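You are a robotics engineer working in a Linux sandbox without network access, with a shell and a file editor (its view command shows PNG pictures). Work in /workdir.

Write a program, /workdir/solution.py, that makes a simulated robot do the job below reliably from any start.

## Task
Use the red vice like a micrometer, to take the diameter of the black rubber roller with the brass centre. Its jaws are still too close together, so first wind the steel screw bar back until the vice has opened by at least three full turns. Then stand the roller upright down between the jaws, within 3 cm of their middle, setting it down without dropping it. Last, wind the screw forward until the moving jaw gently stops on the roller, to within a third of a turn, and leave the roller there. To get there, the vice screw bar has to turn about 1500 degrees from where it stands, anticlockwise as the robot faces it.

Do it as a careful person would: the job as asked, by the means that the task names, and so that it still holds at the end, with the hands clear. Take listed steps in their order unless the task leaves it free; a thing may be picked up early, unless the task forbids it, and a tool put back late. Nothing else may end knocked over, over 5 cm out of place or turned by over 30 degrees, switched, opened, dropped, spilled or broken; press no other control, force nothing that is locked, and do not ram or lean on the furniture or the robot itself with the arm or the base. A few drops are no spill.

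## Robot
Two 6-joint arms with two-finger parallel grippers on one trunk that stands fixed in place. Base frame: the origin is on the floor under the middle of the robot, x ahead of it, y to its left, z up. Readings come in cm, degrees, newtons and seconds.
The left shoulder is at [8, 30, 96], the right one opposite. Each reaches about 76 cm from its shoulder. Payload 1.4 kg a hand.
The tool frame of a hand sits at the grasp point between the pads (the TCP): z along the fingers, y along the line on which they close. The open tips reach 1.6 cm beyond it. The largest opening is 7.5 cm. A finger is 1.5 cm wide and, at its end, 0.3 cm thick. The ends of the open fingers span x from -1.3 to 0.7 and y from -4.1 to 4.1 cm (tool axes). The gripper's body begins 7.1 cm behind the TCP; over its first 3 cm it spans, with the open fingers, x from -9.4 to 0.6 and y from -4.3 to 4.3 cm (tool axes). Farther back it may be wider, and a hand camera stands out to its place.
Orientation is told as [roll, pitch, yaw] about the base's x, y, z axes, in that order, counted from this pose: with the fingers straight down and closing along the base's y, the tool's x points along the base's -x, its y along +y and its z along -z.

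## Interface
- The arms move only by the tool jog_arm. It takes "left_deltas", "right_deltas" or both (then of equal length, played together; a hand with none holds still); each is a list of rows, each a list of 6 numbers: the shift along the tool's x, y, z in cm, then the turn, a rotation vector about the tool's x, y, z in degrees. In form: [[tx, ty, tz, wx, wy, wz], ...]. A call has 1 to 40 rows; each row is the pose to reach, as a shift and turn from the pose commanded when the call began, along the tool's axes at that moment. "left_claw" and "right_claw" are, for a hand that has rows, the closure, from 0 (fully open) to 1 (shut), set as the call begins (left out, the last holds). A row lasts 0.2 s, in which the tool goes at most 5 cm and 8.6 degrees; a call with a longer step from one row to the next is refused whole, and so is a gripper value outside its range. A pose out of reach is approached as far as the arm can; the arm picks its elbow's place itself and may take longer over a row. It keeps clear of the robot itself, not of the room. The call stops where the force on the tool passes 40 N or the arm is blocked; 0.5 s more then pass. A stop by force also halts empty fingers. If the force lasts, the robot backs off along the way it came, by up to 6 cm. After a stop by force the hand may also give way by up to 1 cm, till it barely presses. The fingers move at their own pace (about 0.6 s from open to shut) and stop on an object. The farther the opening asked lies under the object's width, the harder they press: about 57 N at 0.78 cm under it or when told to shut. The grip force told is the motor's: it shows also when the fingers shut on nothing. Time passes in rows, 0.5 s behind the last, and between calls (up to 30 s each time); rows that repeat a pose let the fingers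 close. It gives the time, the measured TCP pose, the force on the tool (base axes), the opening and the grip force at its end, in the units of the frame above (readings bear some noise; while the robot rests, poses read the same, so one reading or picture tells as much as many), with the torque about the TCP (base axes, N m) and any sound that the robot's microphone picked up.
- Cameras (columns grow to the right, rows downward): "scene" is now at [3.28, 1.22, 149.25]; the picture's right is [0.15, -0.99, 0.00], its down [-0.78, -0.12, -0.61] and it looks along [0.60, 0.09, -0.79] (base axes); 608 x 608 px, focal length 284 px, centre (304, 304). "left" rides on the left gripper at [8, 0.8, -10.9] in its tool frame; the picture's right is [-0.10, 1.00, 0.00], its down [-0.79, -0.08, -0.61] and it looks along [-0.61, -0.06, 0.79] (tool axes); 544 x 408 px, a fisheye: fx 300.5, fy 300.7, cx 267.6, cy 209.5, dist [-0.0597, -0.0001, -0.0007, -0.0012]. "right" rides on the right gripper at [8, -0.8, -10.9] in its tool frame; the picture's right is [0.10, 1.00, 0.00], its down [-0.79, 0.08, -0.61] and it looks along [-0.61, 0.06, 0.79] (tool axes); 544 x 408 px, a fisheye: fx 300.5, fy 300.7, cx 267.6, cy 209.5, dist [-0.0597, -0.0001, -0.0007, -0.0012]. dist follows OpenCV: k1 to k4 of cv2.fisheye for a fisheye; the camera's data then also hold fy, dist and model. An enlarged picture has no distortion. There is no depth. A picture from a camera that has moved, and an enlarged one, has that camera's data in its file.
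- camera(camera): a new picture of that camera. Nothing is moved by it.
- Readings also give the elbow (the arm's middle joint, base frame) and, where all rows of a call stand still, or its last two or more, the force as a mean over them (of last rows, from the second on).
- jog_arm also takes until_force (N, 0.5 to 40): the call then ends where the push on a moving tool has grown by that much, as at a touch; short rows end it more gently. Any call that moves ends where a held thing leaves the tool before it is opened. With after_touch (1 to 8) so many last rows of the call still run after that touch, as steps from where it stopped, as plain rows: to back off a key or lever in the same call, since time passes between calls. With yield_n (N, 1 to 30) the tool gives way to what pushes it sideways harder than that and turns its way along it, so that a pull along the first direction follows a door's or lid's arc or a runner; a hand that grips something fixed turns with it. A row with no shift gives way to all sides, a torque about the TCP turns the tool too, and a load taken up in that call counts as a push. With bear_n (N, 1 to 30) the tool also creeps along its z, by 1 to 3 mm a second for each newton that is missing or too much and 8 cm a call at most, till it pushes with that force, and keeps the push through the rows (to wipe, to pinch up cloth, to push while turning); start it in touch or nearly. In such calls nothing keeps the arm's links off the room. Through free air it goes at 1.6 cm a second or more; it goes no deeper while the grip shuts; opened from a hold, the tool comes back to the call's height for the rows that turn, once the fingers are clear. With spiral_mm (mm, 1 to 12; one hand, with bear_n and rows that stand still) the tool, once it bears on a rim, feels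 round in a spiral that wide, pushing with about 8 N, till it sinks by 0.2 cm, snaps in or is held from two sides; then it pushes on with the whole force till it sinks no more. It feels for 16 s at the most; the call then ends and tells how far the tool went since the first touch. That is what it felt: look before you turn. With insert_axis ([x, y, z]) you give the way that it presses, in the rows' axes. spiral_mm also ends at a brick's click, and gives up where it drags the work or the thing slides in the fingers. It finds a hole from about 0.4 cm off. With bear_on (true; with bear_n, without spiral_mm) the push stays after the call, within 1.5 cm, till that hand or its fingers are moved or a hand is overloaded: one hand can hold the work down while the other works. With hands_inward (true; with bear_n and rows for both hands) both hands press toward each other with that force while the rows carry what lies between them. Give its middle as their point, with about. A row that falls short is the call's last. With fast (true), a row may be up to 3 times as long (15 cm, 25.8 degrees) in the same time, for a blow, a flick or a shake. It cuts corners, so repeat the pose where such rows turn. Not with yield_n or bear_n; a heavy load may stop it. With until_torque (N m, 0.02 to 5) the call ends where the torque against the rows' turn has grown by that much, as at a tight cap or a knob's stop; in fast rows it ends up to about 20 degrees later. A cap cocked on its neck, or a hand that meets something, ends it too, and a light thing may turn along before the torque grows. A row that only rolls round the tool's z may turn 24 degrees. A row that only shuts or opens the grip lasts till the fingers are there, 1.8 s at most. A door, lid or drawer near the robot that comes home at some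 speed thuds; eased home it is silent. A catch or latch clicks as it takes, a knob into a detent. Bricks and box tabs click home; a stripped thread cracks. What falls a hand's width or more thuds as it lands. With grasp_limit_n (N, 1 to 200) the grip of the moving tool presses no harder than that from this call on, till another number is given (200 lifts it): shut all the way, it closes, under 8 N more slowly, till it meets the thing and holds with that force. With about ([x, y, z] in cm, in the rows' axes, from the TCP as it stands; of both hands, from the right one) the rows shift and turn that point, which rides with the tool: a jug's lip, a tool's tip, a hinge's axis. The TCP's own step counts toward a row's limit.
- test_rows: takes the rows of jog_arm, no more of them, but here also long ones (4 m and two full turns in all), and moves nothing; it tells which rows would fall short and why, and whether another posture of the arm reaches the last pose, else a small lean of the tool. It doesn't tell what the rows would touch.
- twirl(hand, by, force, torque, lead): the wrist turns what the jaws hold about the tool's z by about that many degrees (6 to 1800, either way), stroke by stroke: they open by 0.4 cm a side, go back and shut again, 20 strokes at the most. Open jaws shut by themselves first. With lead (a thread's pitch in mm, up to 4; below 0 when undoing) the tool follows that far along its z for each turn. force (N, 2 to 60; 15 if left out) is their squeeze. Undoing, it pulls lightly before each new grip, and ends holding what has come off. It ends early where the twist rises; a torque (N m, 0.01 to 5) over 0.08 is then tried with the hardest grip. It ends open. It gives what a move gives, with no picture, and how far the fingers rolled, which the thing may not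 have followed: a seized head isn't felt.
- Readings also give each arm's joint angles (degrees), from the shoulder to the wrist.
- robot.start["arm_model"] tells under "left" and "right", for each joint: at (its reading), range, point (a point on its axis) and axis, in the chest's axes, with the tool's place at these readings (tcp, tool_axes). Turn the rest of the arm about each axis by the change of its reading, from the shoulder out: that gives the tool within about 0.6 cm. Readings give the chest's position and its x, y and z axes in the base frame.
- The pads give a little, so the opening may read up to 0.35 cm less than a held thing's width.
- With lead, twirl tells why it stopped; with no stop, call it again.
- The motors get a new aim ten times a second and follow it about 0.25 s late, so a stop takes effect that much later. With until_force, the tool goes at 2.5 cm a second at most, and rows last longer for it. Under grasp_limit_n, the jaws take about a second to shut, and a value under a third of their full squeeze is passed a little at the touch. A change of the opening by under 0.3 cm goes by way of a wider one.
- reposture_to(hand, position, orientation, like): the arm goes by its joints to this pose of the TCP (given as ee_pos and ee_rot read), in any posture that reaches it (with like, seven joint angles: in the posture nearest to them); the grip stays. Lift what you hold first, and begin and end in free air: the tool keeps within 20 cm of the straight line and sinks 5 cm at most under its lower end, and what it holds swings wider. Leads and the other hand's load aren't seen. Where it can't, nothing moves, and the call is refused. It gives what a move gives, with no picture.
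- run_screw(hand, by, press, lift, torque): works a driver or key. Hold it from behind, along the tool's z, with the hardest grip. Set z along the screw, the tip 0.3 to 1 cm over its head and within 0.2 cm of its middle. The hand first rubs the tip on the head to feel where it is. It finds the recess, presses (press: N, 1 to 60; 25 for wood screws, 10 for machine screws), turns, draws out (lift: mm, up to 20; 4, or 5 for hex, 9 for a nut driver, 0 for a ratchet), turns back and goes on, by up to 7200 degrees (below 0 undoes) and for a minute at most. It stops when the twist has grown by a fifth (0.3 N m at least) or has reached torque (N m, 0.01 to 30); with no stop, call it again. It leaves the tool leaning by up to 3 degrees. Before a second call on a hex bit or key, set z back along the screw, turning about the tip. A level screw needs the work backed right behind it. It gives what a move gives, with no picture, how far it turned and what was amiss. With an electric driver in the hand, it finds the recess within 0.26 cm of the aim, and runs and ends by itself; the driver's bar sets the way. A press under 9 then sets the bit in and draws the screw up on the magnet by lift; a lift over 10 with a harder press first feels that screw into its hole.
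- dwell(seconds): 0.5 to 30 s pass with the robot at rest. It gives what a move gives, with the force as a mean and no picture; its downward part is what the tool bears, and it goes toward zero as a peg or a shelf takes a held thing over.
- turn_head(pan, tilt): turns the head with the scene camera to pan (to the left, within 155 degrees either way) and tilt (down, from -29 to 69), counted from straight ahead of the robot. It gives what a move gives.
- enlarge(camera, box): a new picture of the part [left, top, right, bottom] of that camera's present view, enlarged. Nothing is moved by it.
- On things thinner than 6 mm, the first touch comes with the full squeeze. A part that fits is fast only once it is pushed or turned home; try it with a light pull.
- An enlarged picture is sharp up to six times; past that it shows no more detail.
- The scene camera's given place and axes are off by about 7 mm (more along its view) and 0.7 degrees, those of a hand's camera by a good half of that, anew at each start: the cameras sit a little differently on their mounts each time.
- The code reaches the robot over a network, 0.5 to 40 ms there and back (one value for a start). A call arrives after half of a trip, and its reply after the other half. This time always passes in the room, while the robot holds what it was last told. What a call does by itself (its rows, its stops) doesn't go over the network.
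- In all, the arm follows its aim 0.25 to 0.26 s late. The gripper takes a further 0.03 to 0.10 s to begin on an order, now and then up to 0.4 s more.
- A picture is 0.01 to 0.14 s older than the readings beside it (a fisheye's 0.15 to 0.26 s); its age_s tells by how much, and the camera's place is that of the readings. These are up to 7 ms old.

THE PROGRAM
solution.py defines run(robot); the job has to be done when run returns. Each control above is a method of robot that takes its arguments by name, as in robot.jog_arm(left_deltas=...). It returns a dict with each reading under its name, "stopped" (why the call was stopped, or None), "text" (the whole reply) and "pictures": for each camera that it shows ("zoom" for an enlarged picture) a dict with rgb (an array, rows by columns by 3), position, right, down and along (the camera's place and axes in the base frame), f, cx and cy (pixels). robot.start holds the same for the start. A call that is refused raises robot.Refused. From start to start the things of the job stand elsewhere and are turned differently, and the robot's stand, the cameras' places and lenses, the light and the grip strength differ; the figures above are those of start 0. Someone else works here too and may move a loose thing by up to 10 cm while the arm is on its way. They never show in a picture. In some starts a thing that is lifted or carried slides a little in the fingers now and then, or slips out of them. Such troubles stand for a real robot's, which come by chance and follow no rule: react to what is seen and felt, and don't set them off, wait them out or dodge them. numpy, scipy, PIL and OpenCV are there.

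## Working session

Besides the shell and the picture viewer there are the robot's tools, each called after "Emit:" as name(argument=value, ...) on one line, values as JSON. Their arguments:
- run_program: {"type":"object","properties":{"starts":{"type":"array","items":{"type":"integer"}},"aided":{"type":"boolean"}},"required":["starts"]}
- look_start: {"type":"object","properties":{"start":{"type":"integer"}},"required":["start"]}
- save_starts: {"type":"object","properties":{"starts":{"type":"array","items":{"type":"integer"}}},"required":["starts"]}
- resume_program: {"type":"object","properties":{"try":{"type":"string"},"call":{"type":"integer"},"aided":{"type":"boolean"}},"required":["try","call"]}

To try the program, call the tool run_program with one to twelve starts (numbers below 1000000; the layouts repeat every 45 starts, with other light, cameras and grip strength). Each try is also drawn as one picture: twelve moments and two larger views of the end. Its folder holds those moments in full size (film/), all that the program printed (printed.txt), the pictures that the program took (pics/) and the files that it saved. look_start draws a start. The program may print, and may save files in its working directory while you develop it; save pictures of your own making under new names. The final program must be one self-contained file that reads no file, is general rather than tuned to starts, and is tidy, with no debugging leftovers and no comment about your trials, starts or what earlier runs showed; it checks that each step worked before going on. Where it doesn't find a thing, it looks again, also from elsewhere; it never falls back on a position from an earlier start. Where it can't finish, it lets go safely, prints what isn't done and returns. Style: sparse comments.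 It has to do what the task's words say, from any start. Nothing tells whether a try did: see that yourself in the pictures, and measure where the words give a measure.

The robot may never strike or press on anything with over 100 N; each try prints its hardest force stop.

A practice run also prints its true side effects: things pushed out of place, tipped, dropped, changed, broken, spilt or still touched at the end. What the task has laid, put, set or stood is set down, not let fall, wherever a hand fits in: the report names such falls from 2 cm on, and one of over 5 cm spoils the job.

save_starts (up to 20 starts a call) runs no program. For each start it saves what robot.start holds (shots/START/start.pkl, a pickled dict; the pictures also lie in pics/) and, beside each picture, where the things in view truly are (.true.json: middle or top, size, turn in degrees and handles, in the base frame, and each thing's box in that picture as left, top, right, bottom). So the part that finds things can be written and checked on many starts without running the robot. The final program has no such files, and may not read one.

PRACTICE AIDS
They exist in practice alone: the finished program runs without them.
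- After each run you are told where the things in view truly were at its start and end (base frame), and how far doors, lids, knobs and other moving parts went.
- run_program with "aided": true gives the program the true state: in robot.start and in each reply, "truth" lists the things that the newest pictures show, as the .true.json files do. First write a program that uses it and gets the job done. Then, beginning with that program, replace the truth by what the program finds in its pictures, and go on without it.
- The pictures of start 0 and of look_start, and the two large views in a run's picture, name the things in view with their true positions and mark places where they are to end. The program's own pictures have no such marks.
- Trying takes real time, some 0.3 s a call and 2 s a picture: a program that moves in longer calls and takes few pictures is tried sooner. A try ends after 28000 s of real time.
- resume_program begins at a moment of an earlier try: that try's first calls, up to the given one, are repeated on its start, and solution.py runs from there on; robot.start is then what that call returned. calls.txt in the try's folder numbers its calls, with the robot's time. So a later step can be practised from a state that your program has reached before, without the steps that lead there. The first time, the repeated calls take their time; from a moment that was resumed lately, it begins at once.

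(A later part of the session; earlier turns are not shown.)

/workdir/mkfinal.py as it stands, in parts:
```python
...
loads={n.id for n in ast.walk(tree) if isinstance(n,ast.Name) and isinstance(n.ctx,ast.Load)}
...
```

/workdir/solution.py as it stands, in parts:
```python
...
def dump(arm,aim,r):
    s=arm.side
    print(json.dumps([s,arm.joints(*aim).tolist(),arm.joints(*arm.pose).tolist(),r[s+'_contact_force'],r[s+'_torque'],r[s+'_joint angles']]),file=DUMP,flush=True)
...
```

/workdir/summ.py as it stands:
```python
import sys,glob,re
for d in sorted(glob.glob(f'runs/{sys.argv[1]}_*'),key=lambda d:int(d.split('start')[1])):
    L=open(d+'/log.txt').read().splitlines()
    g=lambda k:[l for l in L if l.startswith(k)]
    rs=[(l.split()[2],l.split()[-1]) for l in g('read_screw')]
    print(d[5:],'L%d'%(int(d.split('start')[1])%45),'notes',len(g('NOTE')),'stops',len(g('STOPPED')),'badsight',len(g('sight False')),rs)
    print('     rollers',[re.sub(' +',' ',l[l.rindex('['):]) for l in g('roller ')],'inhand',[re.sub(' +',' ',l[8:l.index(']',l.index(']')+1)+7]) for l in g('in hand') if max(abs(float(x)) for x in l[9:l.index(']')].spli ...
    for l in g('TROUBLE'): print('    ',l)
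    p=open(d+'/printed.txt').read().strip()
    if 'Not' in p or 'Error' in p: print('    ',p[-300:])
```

```bash
cd /workdir; python summ.py 032 | cut -c1-260; python - <<'E'
import glob,json,numpy as np
np.set_printoptions(precision=1,suppress=True,linewidth=200)
for d in sorted(glob.glob('runs/032*/dump.txt')):
    L=[json.loads(l) for l in open(d)]
    f=np.array([np.linalg.norm(l[3]) for l in L])
    print(d[9:18],f[:4],'max',f.max().round(1),'at',f.argmax(),'/',len(f))
E
python mkfinal.py; cp solution.py final_c.py; diff final_b.py final_c.py
```

```text
032_start1046 L11 notes 0 stops 0 badsight 0 [('4334', '4333.3'), ('4319', '4319.2'), ('2965', '2965.2'), ('3014', '3013.5')]
     rollers ['[21.99 4.17 -4.6 ] tilt 0', '[-3.96 0.28 1.6 ] tilt 0', '[-2.82 0.28 1.6 ] tilt 0'] inhand []
032_start1132 L7 notes 0 stops 0 badsight 0 [('4322', '4322.0'), ('2908', '2908.3'), ('3014', '3013.6')]
     rollers ['[18.1 7.64 -4.6 ] tilt 0', '[-3.89 -0.07 1.6 ] tilt 0', '[-2.83 0. 1.6 ] tilt 0'] inhand []
032_start1134 L9 notes 0 stops 0 badsight 0 [('4326', '4325.9'), ('2912', '2911.2'), ('3019', '3018.6')]
     rollers ['[20.5 7.21 -4.6 ] tilt 0', '[-3.9 0.07 1.6 ] tilt 0', '[-2.91 0.21 1.6 ] tilt 0'] inhand []
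032_start1137 L12 notes 0 stops 0 badsight 0 [('4330', '4330.0'), ('2909', '2908.2'), ('3013', '3012.1')]
     rollers ['[17.59 7.42 -4.6 ] tilt 0', '[-4.26 -0.14 1.6 ] tilt 0', '[-2.84 -0.14 1.6 ] tilt 0'] inhand ['[-0.43 0.41 -0.05] [ 2.42 1.36 -0. ] 0.9 3']
032_start1138 L13 notes 0 stops 0 badsight 0 [('4325', '4325.2'), ('2965', '2965.2'), ('3019', '3017.7')]
     rollers ['[18.73 3.61 -4.6 ] tilt 0', '[-4.11 0.28 1.6 ] tilt 0', '[-2.76 0.21 1.6 ] tilt 0'] inhand []
032_start1143 L18 notes 0 stops 0 badsight 0 [('4320', '4320.1'), ('2910', '2908.4'), ('3011', '3010.8')]
     rollers ['[17.15 4.3 -4.6 ] tilt 0', '[-3.65 0.2 1.6 ] tilt 0', '[-2.85 0.2 1.6 ] tilt 0'] inhand []
032_start1144 L19 notes 0 stops 0 badsight 0 [('4327', '4327.7'), ('2965', '2964.6'), ('3017', '3016.7')]
     rollers ['[25.23 2.47 -4.6 ] tilt 0', '[-3.97 0. 1.6 ] tilt 0', '[-2.84 0. 1.6 ] tilt 0'] inhand []
032_start1145 L20 notes 0 stops 0 badsight 0 [('4327', '4327.6'), ('2924', '2924.3'), ('3021', '3020.8')]
     rollers ['[24.95 5.59 -4.6 ] tilt 0', '[-4.04 -0.07 1.6 ] tilt 0', '[-2.84 0. 1.6 ] tilt 0'] inhand []
032_start1147 L22 notes 0 stops 0 badsight 0 [('4335', '4335.5'), ('4317', '4317.8'), ('2948', '2947.4'), ('3017', '3016.8')]
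     rollers ['[15.56 3.82 -4.6 ] tilt 0', '[-4.1 0.14 1.6 ] tilt 0', '[-2.75 0.07 1.6 ] tilt 0'] inhand []
032_start1148 L23 notes 0 stops 0 badsight 0 [('4318', '4318.3'), ('2964', '2962.7'), ('3016', '3014.4')]
     rollers ['[18.74 4.17 -4.6 ] tilt 0', '[-4.31 0.21 1.6 ] tilt 0', '[-2.82 0.14 1.6 ] tilt 0'] inhand []
032_start1151 L26 notes 0 stops 0 badsight 0 [('4324', '4324.0'), ('2916', '2916.5'), ('3016', '3015.7')]
     rollers ['[24.74 2.83 -4.6 ] tilt 0', '[-3.75 0.07 1.6 ] tilt 0', '[-2.83 -0. 1.6 ] tilt 0'] inhand []
032_start1156 L31 notes 0 stops 0 badsight 0 [('4331', '4330.7'), ('2909', '2907.9'), ('3015', '3014.5')]
     rollers ['[19.71 5.3 -4.6 ] tilt 0', '[-4.19 0.21 1.6 ] tilt 0', '[-2.84 0.28 1.6 ] tilt 0'] inhand []
start1046 [3.9 2.5 3.6 3.5] max 14.2 at 182 / 364
start1132 [2.2 3.1 1.5 4.5] max 15.4 at 166 / 364
start1134 [2.8 2.2 1.7 4.7] max 11.9 at 166 / 362
start1137 [4.2 2.7 2.1 5.6] max 14.4 at 178 / 374
start1138 [2.7 2.2 2.3 2.3] max 14.6 at 153 / 344
start1143 [3.1 5.3 4.5 3.1] max 14.8 at 212 / 372
start1144 [1.6 5.7 2.4 5.9] max 14.7 at 153 / 355
start1145 [2.4 2.4 2.1 4.4] max 15.5 at 167 / 367
start1147 [3.4 4.4 2.4 3.5] max 13.1 at 189 / 376
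start1148 [2.4 2.3 1.8 2.5] max 13.8 at 151 / 340
start1151 [2.  4.8 3.5 3. ] max 15.4 at 153 / 356
start1156 [1.4 4.4 2.3 5.6] max 15.6 at 168 / 368
unused ['_', '__init__', 'run']
undefined {'trouble'} unused imports set()
long [] lines 1307
737a738,745
>     def withdraw(self):
>         """Back and then up, by feel, for the hand may stand under an overhang."""
>         top = self.aim.p[2] + 9
>         for _ in range(3):
>             back = self.aim.shifted(3 * unit((self.base - self.aim.p) * [1, 1, 0]) + Z / 2)
>             if self.follow([back, back.shifted(Z * (top - back.p[2]))], until_force=20):
>                 return
> 
739,741c747,751
<         if not self.parked:
<             self.rise() if self.vice else self.go(self.aim.shifted(Z * 9))
<             rest = Pose(np.array([20.0, 48.0 * self.sign, 104.0]), attitude(52 * self.sign, 60))
---
>         if self.parked:
>             return
>         self.rise() if self.vice else self.withdraw()
>         rest = Pose(np.array([20.0, 48.0 * self.sign, 104.0]), attitude(52 * self.sign, 60))
>         for _ in range(2):
742a753,756
>             if np.linalg.norm(self.pose.p - rest.p) < 3:
>                 return
>             # Where a move has fallen short, the robot's own aim shows only in free air.
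>             self.aim = self.pose
```

Emit:
run_program(starts=[1205,1206,1181,1201,1171,1175,1174,1178,1199,1186,1208,1212])

```text
start 1205: the program ran to its end; ended at 600 s after 468 calls; force stops 0; side effects: none; picture: runs/033_start1205/film.png
truly, at the start (base frame, cm): vice screw bar middle [48.6, 0.5, 89.6], turned to 2880.0 degrees (shut 0.0, open 200.0); bumper roller middle [72.6, 33.0, 88.9], turned 131.0 degrees; vice jaw middle [53.9, 5.8, 92.0], slid to 4.8 (shut 0.0, open 8.0); drive shaft middle [42.3, 49.2, 86.2], turned -44.0 degrees; drive shaft middle [47.9, 55.1, 86.2], turned -41.0 degrees; demagnetiser hold button middle [61.1, 54.0, 89.3], slid to -0.0 (shut 0.0, open 0.4); runout gauge zero button middle [33.0, 73.6, 95.0], slid to -0.0 (shut 0.0, open 0.4)
truly, at the end (base frame, cm): vice screw bar middle [48.4, 0.3, 89.6], turned to 3018.0 degrees (shut 0.0, open 200.0); bumper roller middle [55.3, 7.2, 95.1], turned 164.0 degrees; vice jaw middle [53.7, 5.6, 92.0], slid to 5.03 (shut 0.0, open 8.0); drive shaft middle [42.3, 49.2, 86.2], turned -44.0 degrees; drive shaft middle [47.9, 55.1, 86.2], turned -41.0 degrees; demagnetiser hold button middle [61.1, 54.0, 89.3], slid to -0.0 (shut 0.0, open 0.4)
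truly, parts that move: vice screw bar turns from 0 (shut) to 200 (open) degrees: 2880 at the start, 2880 to 4329.5 on the way, 3018 at the end; vice jaw slides from 0 (shut) to 80 (open) mm: 48 at the start, 48 to 72.2 on the way, 50.3 at the end; demagnetiser hold button slides from 0 (shut) to 4 (open) mm: -0 at the start, -0 to -0 on the way, -0 at the end; runout gauge zero button slides from 0 (shut) to 4 (open) mm: -0 at the start, -0 to -0 on the way, -0 at the end; runout gauge power switch turns from 0 (shut) to 90 (open) degrees: 90 at the start, 90 to 90 on the way, 90 at the end; air press left button slides from 0 (shut) to 4 (open) mm: -0 at the start, -0 to -0 on the way, -0 at the end; pressed-in bush slides from 0 (shut) to 10 (open) mm: 0 at the start, 0 to 0 on the way, 0 at the end
The vice reads 5.2 cm on the roller.

start 1206: the program ran to its end; ended at 569 s after 445 calls; force stops 0; side effects: none; picture: runs/033_start1206/film.png
truly, at the start (base frame, cm): vice screw bar middle [48.6, 0.5, 89.6], turned to 2880.0 degrees (shut 0.0, open 200.0); bumper roller middle [69.7, 32.7, 88.9], turned 27.0 degrees; vice jaw middle [53.9, 5.8, 92.0], slid to 4.8 (shut 0.0, open 8.0); drive shaft middle [44.7, 51.6, 86.2], turned -44.0 degrees; drive shaft middle [50.3, 57.5, 86.2], turned -41.0 degrees; demagnetiser hold button middle [61.1, 54.0, 89.3], slid to -0.0 (shut 0.0, open 0.4)
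truly, at the end (base frame, cm): vice screw bar middle [48.4, 0.3, 89.6], turned to 3010.2 degrees (shut 0.0, open 200.0); bumper roller middle [55.3, 7.2, 95.1], turned 56.0 degrees; vice jaw middle [53.7, 5.6, 92.0], slid to 5.02 (shut 0.0, open 8.0); drive shaft middle [44.7, 51.6, 86.2], turned -44.0 degrees; drive shaft middle [50.3, 57.5, 86.2], turned -41.0 degrees; demagnetiser hold button middle [61.1, 54.0, 89.3], slid to -0.0 (shut 0.0, open 0.4)
truly, parts that move: vice screw bar turns from 0 (shut) to 200 (open) degrees: 2880 at the start, 2880 to 4322.9 on the way, 3010.2 at the end; vice jaw slides from 0 (shut) to 80 (open) mm: 48 at the start, 48 to 72 on the way, 50.2 at the end; demagnetiser hold button slides from 0 (shut) to 4 (open) mm: -0 at the start, -0 to -0 on the way, -0 at the end; runout gauge zero button slides from 0 (shut) to 4 (open) mm: -0 at the start, -0 to -0 on the way, -0 at the end; runout gauge power switch turns from 0 (shut) to 90 (open) degrees: 90 at the start, 90 to 90 on the way, 90 at the end; air press left button slides from 0 (shut) to 4 (open) mm: -0 at the start, -0 to -0 on the way, -0 at the end; pressed-in bush slides from 0 (shut) to 10 (open) mm: 0 at the start, 0 to 0 on the way, 0 at the end
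The vice reads 5.2 cm on the roller.

start 1181: the program ran to its end; ended at 577 s after 445 calls; force stops 0; side effects: none; picture: runs/033_start1181/film.png
truly, at the start (base frame, cm): vice screw bar middle [45.0, 11.1, 89.6], turned to 2880.0 degrees (shut 0.0, open 200.0); bumper roller middle [66.4, 38.3, 88.9], turned -49.0 degrees; vice jaw middle [50.3, 16.4, 92.0], slid to 4.8 (shut 0.0, open 8.0); drive shaft middle [41.2, 62.3, 86.2], turned -44.0 degrees; drive shaft middle [46.8, 68.2, 86.2], turned -41.0 degrees; demagnetiser hold button middle [57.6, 64.6, 89.3], slid to -0.0 (shut 0.0, open 0.4)
truly, at the end (base frame, cm): vice screw bar middle [44.9, 10.9, 89.6], turned to 3010.5 degrees (shut 0.0, open 200.0); bumper roller middle [51.7, 18.0, 95.1], turned -22.0 degrees; vice jaw middle [50.2, 16.2, 92.0], slid to 5.02 (shut 0.0, open 8.0); drive shaft middle [41.2, 62.3, 86.2], turned -44.0 degrees; drive shaft middle [46.8, 68.2, 86.2], turned -41.0 degrees; demagnetiser hold button middle [57.6, 64.6, 89.3], slid to -0.0 (shut 0.0, open 0.4)
truly, parts that move: vice screw bar turns from 0 (shut) to 200 (open) degrees: 2880 at the start, 2880 to 4338.9 on the way, 3010.5 at the end; vice jaw slides from 0 (shut) to 80 (open) mm: 48 at the start, 48 to 72.3 on the way, 50.2 at the end; demagnetiser hold button slides from 0 (shut) to 4 (open) mm: -0 at the start, -0 to -0 on the way, -0 at the end; runout gauge zero button slides from 0 (shut) to 4 (open) mm: -0 at the start, -0 to -0 on the way, -0 at the end; air press left button slides from 0 (shut) to 4 (open) mm: -0 at the start, -0 to -0 on the way, -0 at the end; pressed-in bush slides from 0 (shut) to 10 (open) mm: 0 at the start, 0 to 0 on the way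, 0 at the end
The vice reads 5.2 cm on the roller.

start 1201: the program ran to its end; ended at 576 s after 439 calls; force stops 0; side effects: none; picture: runs/033_start1201/film.png
truly, at the start (base frame, cm): vice screw bar middle [45.0, 11.1, 89.6], turned to 2880.0 degrees (shut 0.0, open 200.0); bumper roller middle [64.0, 37.5, 88.9], turned -145.0 degrees; vice jaw middle [50.3, 16.4, 92.0], slid to 4.8 (shut 0.0, open 8.0); drive shaft middle [41.8, 62.9, 86.2], turned -44.0 degrees; demagnetiser hold button middle [57.6, 64.6, 89.3], slid to -0.0 (shut 0.0, open 0.4); drive shaft middle [47.4, 68.7, 86.2], turned -41.0 degrees
truly, at the end (base frame, cm): vice screw bar middle [44.9, 10.9, 89.6], turned to 3013.2 degrees (shut 0.0, open 200.0); bumper roller middle [51.6, 18.0, 95.1], turned -124.0 degrees; vice jaw middle [50.2, 16.2, 92.0], slid to 5.02 (shut 0.0, open 8.0); drive shaft middle [41.8, 62.9, 86.2], turned -44.0 degrees; drive shaft middle [47.4, 68.7, 86.2], turned -41.0 degrees; demagnetiser hold button middle [57.6, 64.6, 89.3], slid to -0.0 (shut 0.0, open 0.4)
truly, parts that move: vice screw bar turns from 0 (shut) to 200 (open) degrees: 2880 at the start, 2880 to 4321.7 on the way, 3013.2 at the end; vice jaw slides from 0 (shut) to 80 (open) mm: 48 at the start, 48 to 72 on the way, 50.2 at the end; demagnetiser hold button slides from 0 (shut) to 4 (open) mm: -0 at the start, -0 to -0 on the way, -0 at the end; runout gauge zero button slides from 0 (shut) to 4 (open) mm: -0 at the start, -0 to -0 on the way, -0 at the end; air press left button slides from 0 (shut) to 4 (open) mm: -0 at the start, -0 to -0 on the way, -0 at the end; pressed-in bush slides from 0 (shut) to 10 (open) mm: 0 at the start, 0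 to 0 on the way, 0 at the end
The vice reads 5.2 cm on the roller.

start 1171: the program ran to its end; ended at 567 s after 442 calls; force stops 0; side effects: none; picture: runs/033_start1171/film.png
truly, at the start (base frame, cm): vice screw bar middle [48.6, 7.6, 89.6], turned to 2880.0 degrees (shut 0.0, open 200.0); bumper roller middle [69.4, 38.3, 88.9], turned 121.0 degrees; vice jaw middle [53.9, 12.8, 92.0], slid to 4.8 (shut 0.0, open 8.0); drive shaft middle [39.0, 48.9, 86.2], turned -44.0 degrees; drive shaft middle [44.5, 54.7, 86.2], turned -41.0 degrees; demagnetiser hold button middle [61.1, 61.1, 89.3], slid to -0.0 (shut 0.0, open 0.4)
truly, at the end (base frame, cm): vice screw bar middle [48.4, 7.4, 89.6], turned to 3010.5 degrees (shut 0.0, open 200.0); bumper roller middle [55.3, 14.3, 95.1], turned 146.0 degrees; vice jaw middle [53.7, 12.7, 92.0], slid to 5.02 (shut 0.0, open 8.0); drive shaft middle [39.0, 48.9, 86.2], turned -44.0 degrees; drive shaft middle [44.5, 54.7, 86.2], turned -41.0 degrees; belt pulley middle [5.1, 81.2, 86.3], turned -48.0 degrees
truly, parts that move: vice screw bar turns from 0 (shut) to 200 (open) degrees: 2880 at the start, 2880 to 4322.7 on the way, 3010.5 at the end; vice jaw slides from 0 (shut) to 80 (open) mm: 48 at the start, 48 to 72 on the way, 50.2 at the end; demagnetiser hold button slides from 0 (shut) to 4 (open) mm: -0 at the start, -0 to -0 on the way, -0 at the end; runout gauge zero button slides from 0 (shut) to 4 (open) mm: -0 at the start, -0 to -0 on the way, -0 at the end; air press left button slides from 0 (shut) to 4 (open) mm: -0 at the start, -0 to -0 on the way, -0 at the end; pressed-in bush slides from 0 (shut) to 10 (open) mm: 0 at the start, 0 to 0 on the way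, 0 at the end
The vice reads 5.2 cm on the roller.

start 1175: the program ran to its end; ended at 580 s after 445 calls; force stops 0; side effects: none; picture: runs/033_start1175/film.png
truly, at the start (base frame, cm): vice screw bar middle [41.5, 7.6, 89.6], turned to 2880.0 degrees (shut 0.0, open 200.0); bumper roller middle [62.2, 36.8, 88.9], turned 135.0 degrees; vice jaw middle [46.8, 12.8, 92.0], slid to 4.8 (shut 0.0, open 8.0); drive shaft middle [32.5, 53.5, 86.2], turned -44.0 degrees; drive shaft middle [38.0, 59.4, 86.2], turned -41.0 degrees; demagnetiser hold button middle [54.0, 61.1, 89.3], slid to -0.0 (shut 0.0, open 0.4)
truly, at the end (base frame, cm): vice screw bar middle [41.3, 7.4, 89.6], turned to 3010.2 degrees (shut 0.0, open 200.0); bumper roller middle [48.2, 14.3, 95.1], turned 169.0 degrees; vice jaw middle [46.6, 12.7, 92.0], slid to 5.02 (shut 0.0, open 8.0); drive shaft middle [32.5, 53.5, 86.2], turned -44.0 degrees; drive shaft middle [38.0, 59.4, 86.2], turned -41.0 degrees; demagnetiser hold button middle [54.0, 61.1, 89.3], slid to -0.0 (shut 0.0, open 0.4)
truly, parts that move: vice screw bar turns from 0 (shut) to 200 (open) degrees: 2880 at the start, 2880 to 4324.2 on the way, 3010.2 at the end; vice jaw slides from 0 (shut) to 80 (open) mm: 48 at the start, 48 to 72.1 on the way, 50.2 at the end; demagnetiser hold button slides from 0 (shut) to 4 (open) mm: -0 at the start, -0 to -0 on the way, -0 at the end; runout gauge zero button slides from 0 (shut) to 4 (open) mm: -0 at the start, -0 to -0 on the way, -0 at the end; runout gauge power switch turns from 0 (shut) to 90 (open) degrees: 90 at the start, 90 to 90 on the way, 90 at the end; air press left button slides from 0 (shut) to 4 (open) mm: -0 at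 the start, -0 to -0 on the way, -0 at the end; pressed-in bush slides from 0 (shut) to 10 (open) mm: 0 at the start, 0 to 0 on the way, 0 at the end
The vice reads 5.2 cm on the roller.

start 1174: the program ran to its end; ended at 600 s after 468 calls; force stops 0; side effects: none; picture: runs/033_start1174/film.png
truly, at the start (base frame, cm): vice screw bar middle [41.5, 14.6, 89.6], turned to 2880.0 degrees (shut 0.0, open 200.0); bumper roller middle [61.1, 38.2, 88.9], turned 115.0 degrees; vice jaw middle [46.8, 19.9, 92.0], slid to 4.8 (shut 0.0, open 8.0); drive shaft middle [34.8, 62.9, 86.2], turned -44.0 degrees; drive shaft middle [40.4, 68.8, 86.2], turned -41.0 degrees
truly, at the end (base frame, cm): vice screw bar middle [41.3, 14.5, 89.6], turned to 3014.9 degrees (shut 0.0, open 200.0); bumper roller middle [48.1, 21.5, 95.1], turned 146.0 degrees; vice jaw middle [46.6, 19.8, 92.0], slid to 5.02 (shut 0.0, open 8.0); drive shaft middle [34.8, 62.9, 86.2], turned -44.0 degrees; drive shaft middle [40.4, 68.8, 86.2], turned -41.0 degrees; demagnetiser hold button middle [54.0, 68.2, 89.3], slid to -0.0 (shut 0.0, open 0.4)
truly, parts that move: vice screw bar turns from 0 (shut) to 200 (open) degrees: 2880 at the start, 2880 to 4333.4 on the way, 3014.9 at the end; vice jaw slides from 0 (shut) to 80 (open) mm: 48 at the start, 48 to 72.2 on the way, 50.2 at the end; runout gauge zero button slides from 0 (shut) to 4 (open) mm: -0 at the start, -0 to -0 on the way, -0 at the end; demagnetiser hold button slides from 0 (shut) to 4 (open) mm: -0 at the start, -0 to -0 on the way, -0 at the end; air press left button slides from 0 (shut) to 4 (open) mm: -0 at the start, -0 to -0 on the way, -0 at the end; pressed-in bush slides from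 0 (shut) to 10 (open) mm: 0 at the start, 0 to 0 on the way, 0 at the end
The vice reads 5.2 cm on the roller.

start 1178: the program ran to its end; ended at 551 s after 449 calls; force stops 0; side effects: none; picture: runs/033_start1178/film.png
truly, at the start (base frame, cm): vice screw bar middle [48.6, 0.5, 89.6], turned to 2880.0 degrees (shut 0.0, open 200.0); bumper roller middle [68.3, 31.3, 88.9], turned 34.0 degrees; vice jaw middle [53.9, 5.8, 92.0], slid to 4.8 (shut 0.0, open 8.0); drive shaft middle [41.8, 48.7, 86.2], turned -44.0 degrees; drive shaft middle [47.4, 54.6, 86.2], turned -41.0 degrees; demagnetiser hold button middle [61.1, 54.0, 89.3], slid to -0.0 (shut 0.0, open 0.4); runout gauge zero button middle [33.0, 73.6, 95.0], slid to -0.0 (shut 0.0, open 0.4)
truly, at the end (base frame, cm): vice screw bar middle [48.4, 0.3, 89.6], turned to 3013.1 degrees (shut 0.0, open 200.0); bumper roller middle [55.3, 7.3, 95.1], turned 56.0 degrees; vice jaw middle [53.7, 5.6, 92.0], slid to 5.02 (shut 0.0, open 8.0); drive shaft middle [41.8, 48.7, 86.2], turned -44.0 degrees; drive shaft middle [47.4, 54.6, 86.2], turned -41.0 degrees; demagnetiser hold button middle [61.1, 54.0, 89.3], slid to -0.0 (shut 0.0, open 0.4)
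truly, parts that move: vice screw bar turns from 0 (shut) to 200 (open) degrees: 2880 at the start, 2880 to 4324.7 on the way, 3013.1 at the end; vice jaw slides from 0 (shut) to 80 (open) mm: 48 at the start, 48 to 72.1 on the way, 50.2 at the end; demagnetiser hold button slides from 0 (shut) to 4 (open) mm: -0 at the start, -0 to -0 on the way, -0 at the end; runout gauge zero button slides from 0 (shut) to 4 (open) mm: -0 at the start, -0 to -0 on the way, -0 at the end; runout gauge power switch turns from 0 (shut) to 90 (open) degrees: 90 at the start, 90 to 90 on the way, 90 at the end; air press left button slides from 0 (shut) to 4 (open) mm: -0 at the start, -0 to -0 on the way, -0 at the end; pressed-in bush slides from 0 (shut) to 10 (open) mm: 0 at the start, 0 to 0 on the way, 0 at the end
The vice reads 5.2 cm on the roller.

start 1199: the program ran to its end; ended at 641 s after 481 calls; force stops 0; side effects: none; picture: runs/033_start1199/film.png
truly, at the start (base frame, cm): vice screw bar middle [48.6, 0.5, 89.6], turned to 2880.0 degrees (shut 0.0, open 200.0); bumper roller middle [62.9, 24.5, 88.9], turned 119.0 degrees; vice jaw middle [53.9, 5.8, 92.0], slid to 4.8 (shut 0.0, open 8.0); drive shaft middle [35.5, 45.3, 86.2], turned -44.0 degrees; drive shaft middle [41.1, 51.1, 86.2], turned -41.0 degrees; demagnetiser hold button middle [61.1, 54.0, 89.3], slid to -0.0 (shut 0.0, open 0.4)
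truly, at the end (base frame, cm): vice screw bar middle [48.4, 0.3, 89.6], turned to 3019.0 degrees (shut 0.0, open 200.0); bumper roller middle [55.2, 7.3, 95.1], turned 101.0 degrees; vice jaw middle [53.7, 5.6, 92.0], slid to 5.03 (shut 0.0, open 8.0); drive shaft middle [35.5, 45.3, 86.2], turned -44.0 degrees; drive shaft middle [41.1, 51.1, 86.2], turned -41.0 degrees; demagnetiser hold button middle [61.1, 54.0, 89.3], slid to -0.0 (shut 0.0, open 0.4)
truly, parts that move: vice screw bar turns from 0 (shut) to 200 (open) degrees: 2880 at the start, 2880 to 4335.8 on the way, 3019 at the end; vice jaw slides from 0 (shut) to 80 (open) mm: 48 at the start, 48 to 72.3 on the way, 50.3 at the end; demagnetiser hold button slides from 0 (shut) to 4 (open) mm: -0 at the start, -0 to -0 on the way, -0 at the end; runout gauge zero button slides from 0 (shut) to 4 (open) mm: -0 at the start, -0 to -0 on the way, -0 at the end; runout gauge power switch turns from 0 (shut) to 90 (open) degrees: 90 at the start, 90 to 90 on the way, 90 at the end; air press left button slides from 0 (shut) to 4 (open) mm: -0 at the start, -0 to -0 on the way, -0 at the end
The vice reads 5.2 cm on the roller.

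start 1186: the program ran to its end; ended at 532 s after 443 calls; force stops 0; side effects: none; picture: runs/033_start1186/film.png
truly, at the start (base frame, cm): vice screw bar middle [55.6, -6.6, 89.6], turned to 2880.0 degrees (shut 0.0, open 200.0); bumper roller middle [75.0, 23.5, 88.9], turned -136.0 degrees; vice jaw middle [60.9, -1.3, 92.0], slid to 4.8 (shut 0.0, open 8.0); drive shaft middle [48.6, 41.4, 86.2], turned -44.0 degrees; drive shaft middle [54.2, 47.2, 86.2], turned -41.0 degrees; demagnetiser hold button middle [68.2, 47.0, 89.3], slid to -0.0 (shut 0.0, open 0.4)
truly, at the end (base frame, cm): vice screw bar middle [55.5, -6.7, 89.6], turned to 3015.9 degrees (shut 0.0, open 200.0); bumper roller middle [62.4, 0.2, 95.1], turned -129.0 degrees; vice jaw middle [60.8, -1.5, 92.0], slid to 5.03 (shut 0.0, open 8.0); runout gauge zero button middle [40.1, 66.5, 95.0], slid to -0.0 (shut 0.0, open 0.4); drive shaft middle [48.6, 41.4, 86.2], turned -44.0 degrees; drive shaft middle [54.2, 47.2, 86.2], turned -41.0 degrees
truly, parts that move: vice screw bar turns from 0 (shut) to 200 (open) degrees: 2880 at the start, 2880 to 4324.7 on the way, 3015.9 at the end; vice jaw slides from 0 (shut) to 80 (open) mm: 48 at the start, 48 to 72.1 on the way, 50.3 at the end; demagnetiser hold button slides from 0 (shut) to 4 (open) mm: -0 at the start, -0 to -0 on the way, -0 at the end; runout gauge zero button slides from 0 (shut) to 4 (open) mm: -0 at the start, -0 to -0 on the way, -0 at the end; runout gauge power switch turns from 0 (shut) to 90 (open) degrees: 90 at the start, 90 to 90 on the way, 90 at the end; air press left button slides from 0 (shut) to 4 (open) mm: -0 at the start, -0 to -0 on the way, -0 at the end; pressed-in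 bush slides from 0 (shut) to 10 (open) mm: 0 at the start, 0 to 0 on the way, 0 at the end
The vice reads 5.2 cm on the roller.

start 1208: the program ran to its end; ended at 574 s after 457 calls; force stops 0; side effects: none; picture: runs/033_start1208/film.png
truly, at the start (base frame, cm): vice screw bar middle [55.6, -6.6, 89.6], turned to 2880.0 degrees (shut 0.0, open 200.0); bumper roller middle [69.0, 17.9, 88.9], turned 53.0 degrees; vice jaw middle [60.9, -1.3, 92.0], slid to 4.8 (shut 0.0, open 8.0); drive shaft middle [49.7, 42.5, 86.2], turned -44.0 degrees; drive shaft middle [55.3, 48.4, 86.2], turned -41.0 degrees; demagnetiser hold button middle [68.2, 47.0, 89.3], slid to -0.0 (shut 0.0, open 0.4)
truly, at the end (base frame, cm): vice screw bar middle [55.5, -6.7, 89.6], turned to 3012.5 degrees (shut 0.0, open 200.0); bumper roller middle [62.3, 0.3, 95.1], turned 56.0 degrees; vice jaw middle [60.8, -1.5, 92.0], slid to 5.02 (shut 0.0, open 8.0); drive shaft middle [49.7, 42.5, 86.2], turned -44.0 degrees; drive shaft middle [55.3, 48.4, 86.2], turned -41.0 degrees
truly, parts that move: vice screw bar turns from 0 (shut) to 200 (open) degrees: 2880 at the start, 2880 to 4327.8 on the way, 3012.5 at the end; vice jaw slides from 0 (shut) to 80 (open) mm: 48 at the start, 48 to 72.1 on the way, 50.2 at the end; demagnetiser hold button slides from 0 (shut) to 4 (open) mm: -0 at the start, -0 to -0 on the way, -0 at the end; runout gauge zero button slides from 0 (shut) to 4 (open) mm: -0 at the start, -0 to -0 on the way, -0 at the end; runout gauge power switch turns from 0 (shut) to 90 (open) degrees: 90 at the start, 90 to 90 on the way, 90 at the end; air press left button slides from 0 (shut) to 4 (open) mm: -0 at the start,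 -0 to -0 on the way, -0 at the end; pressed-in bush slides from 0 (shut) to 10 (open) mm: 0 at the start, 0 to 0 on the way, 0 at the end
The vice reads 5.2 cm on the roller.

start 1212: the program ran to its end; ended at 566 s after 439 calls; force stops 0; side effects: none; picture: runs/033_start1212/film.png
truly, at the start (base frame, cm): vice screw bar middle [48.6, 7.6, 89.6], turned to 2880.0 degrees (shut 0.0, open 200.0); bumper roller middle [74.5, 36.7, 88.9], turned -29.0 degrees; vice jaw middle [53.9, 12.8, 92.0], slid to 4.8 (shut 0.0, open 8.0); drive shaft middle [44.9, 58.9, 86.2], turned -44.0 degrees; drive shaft middle [50.6, 64.8, 86.2], turned -41.0 degrees; demagnetiser hold button middle [61.1, 61.1, 89.3], slid to -0.0 (shut 0.0, open 0.4)
truly, at the end (base frame, cm): vice screw bar middle [48.4, 7.4, 89.6], turned to 3015.4 degrees (shut 0.0, open 200.0); bumper roller middle [55.2, 14.5, 95.1], turned 7.0 degrees; vice jaw middle [53.7, 12.7, 92.0], slid to 5.03 (shut 0.0, open 8.0); drive shaft middle [44.9, 58.9, 86.2], turned -44.0 degrees; runout gauge zero button middle [33.0, 80.7, 95.0], slid to -0.0 (shut 0.0, open 0.4); drive shaft middle [50.6, 64.8, 86.2], turned -41.0 degrees
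truly, parts that move: vice screw bar turns from 0 (shut) to 200 (open) degrees: 2880 at the start, 2880 to 4327.2 on the way, 3015.4 at the end; vice jaw slides from 0 (shut) to 80 (open) mm: 48 at the start, 48 to 72.1 on the way, 50.3 at the end; demagnetiser hold button slides from 0 (shut) to 4 (open) mm: -0 at the start, -0 to -0 on the way, -0 at the end; runout gauge zero button slides from 0 (shut) to 4 (open) mm: -0 at the start, -0 to -0 on the way, -0 at the end; runout gauge power switch turns from 0 (shut) to 90 (open) degrees: 90 at the start, 90 to 90 on the way, 90 at the end; air press left button slides from 0 (shut) to 4 (open) mm: -0 at the start, -0 to -0 on the way, -0 at the end
The vice reads 5.2 cm on the roller.
```

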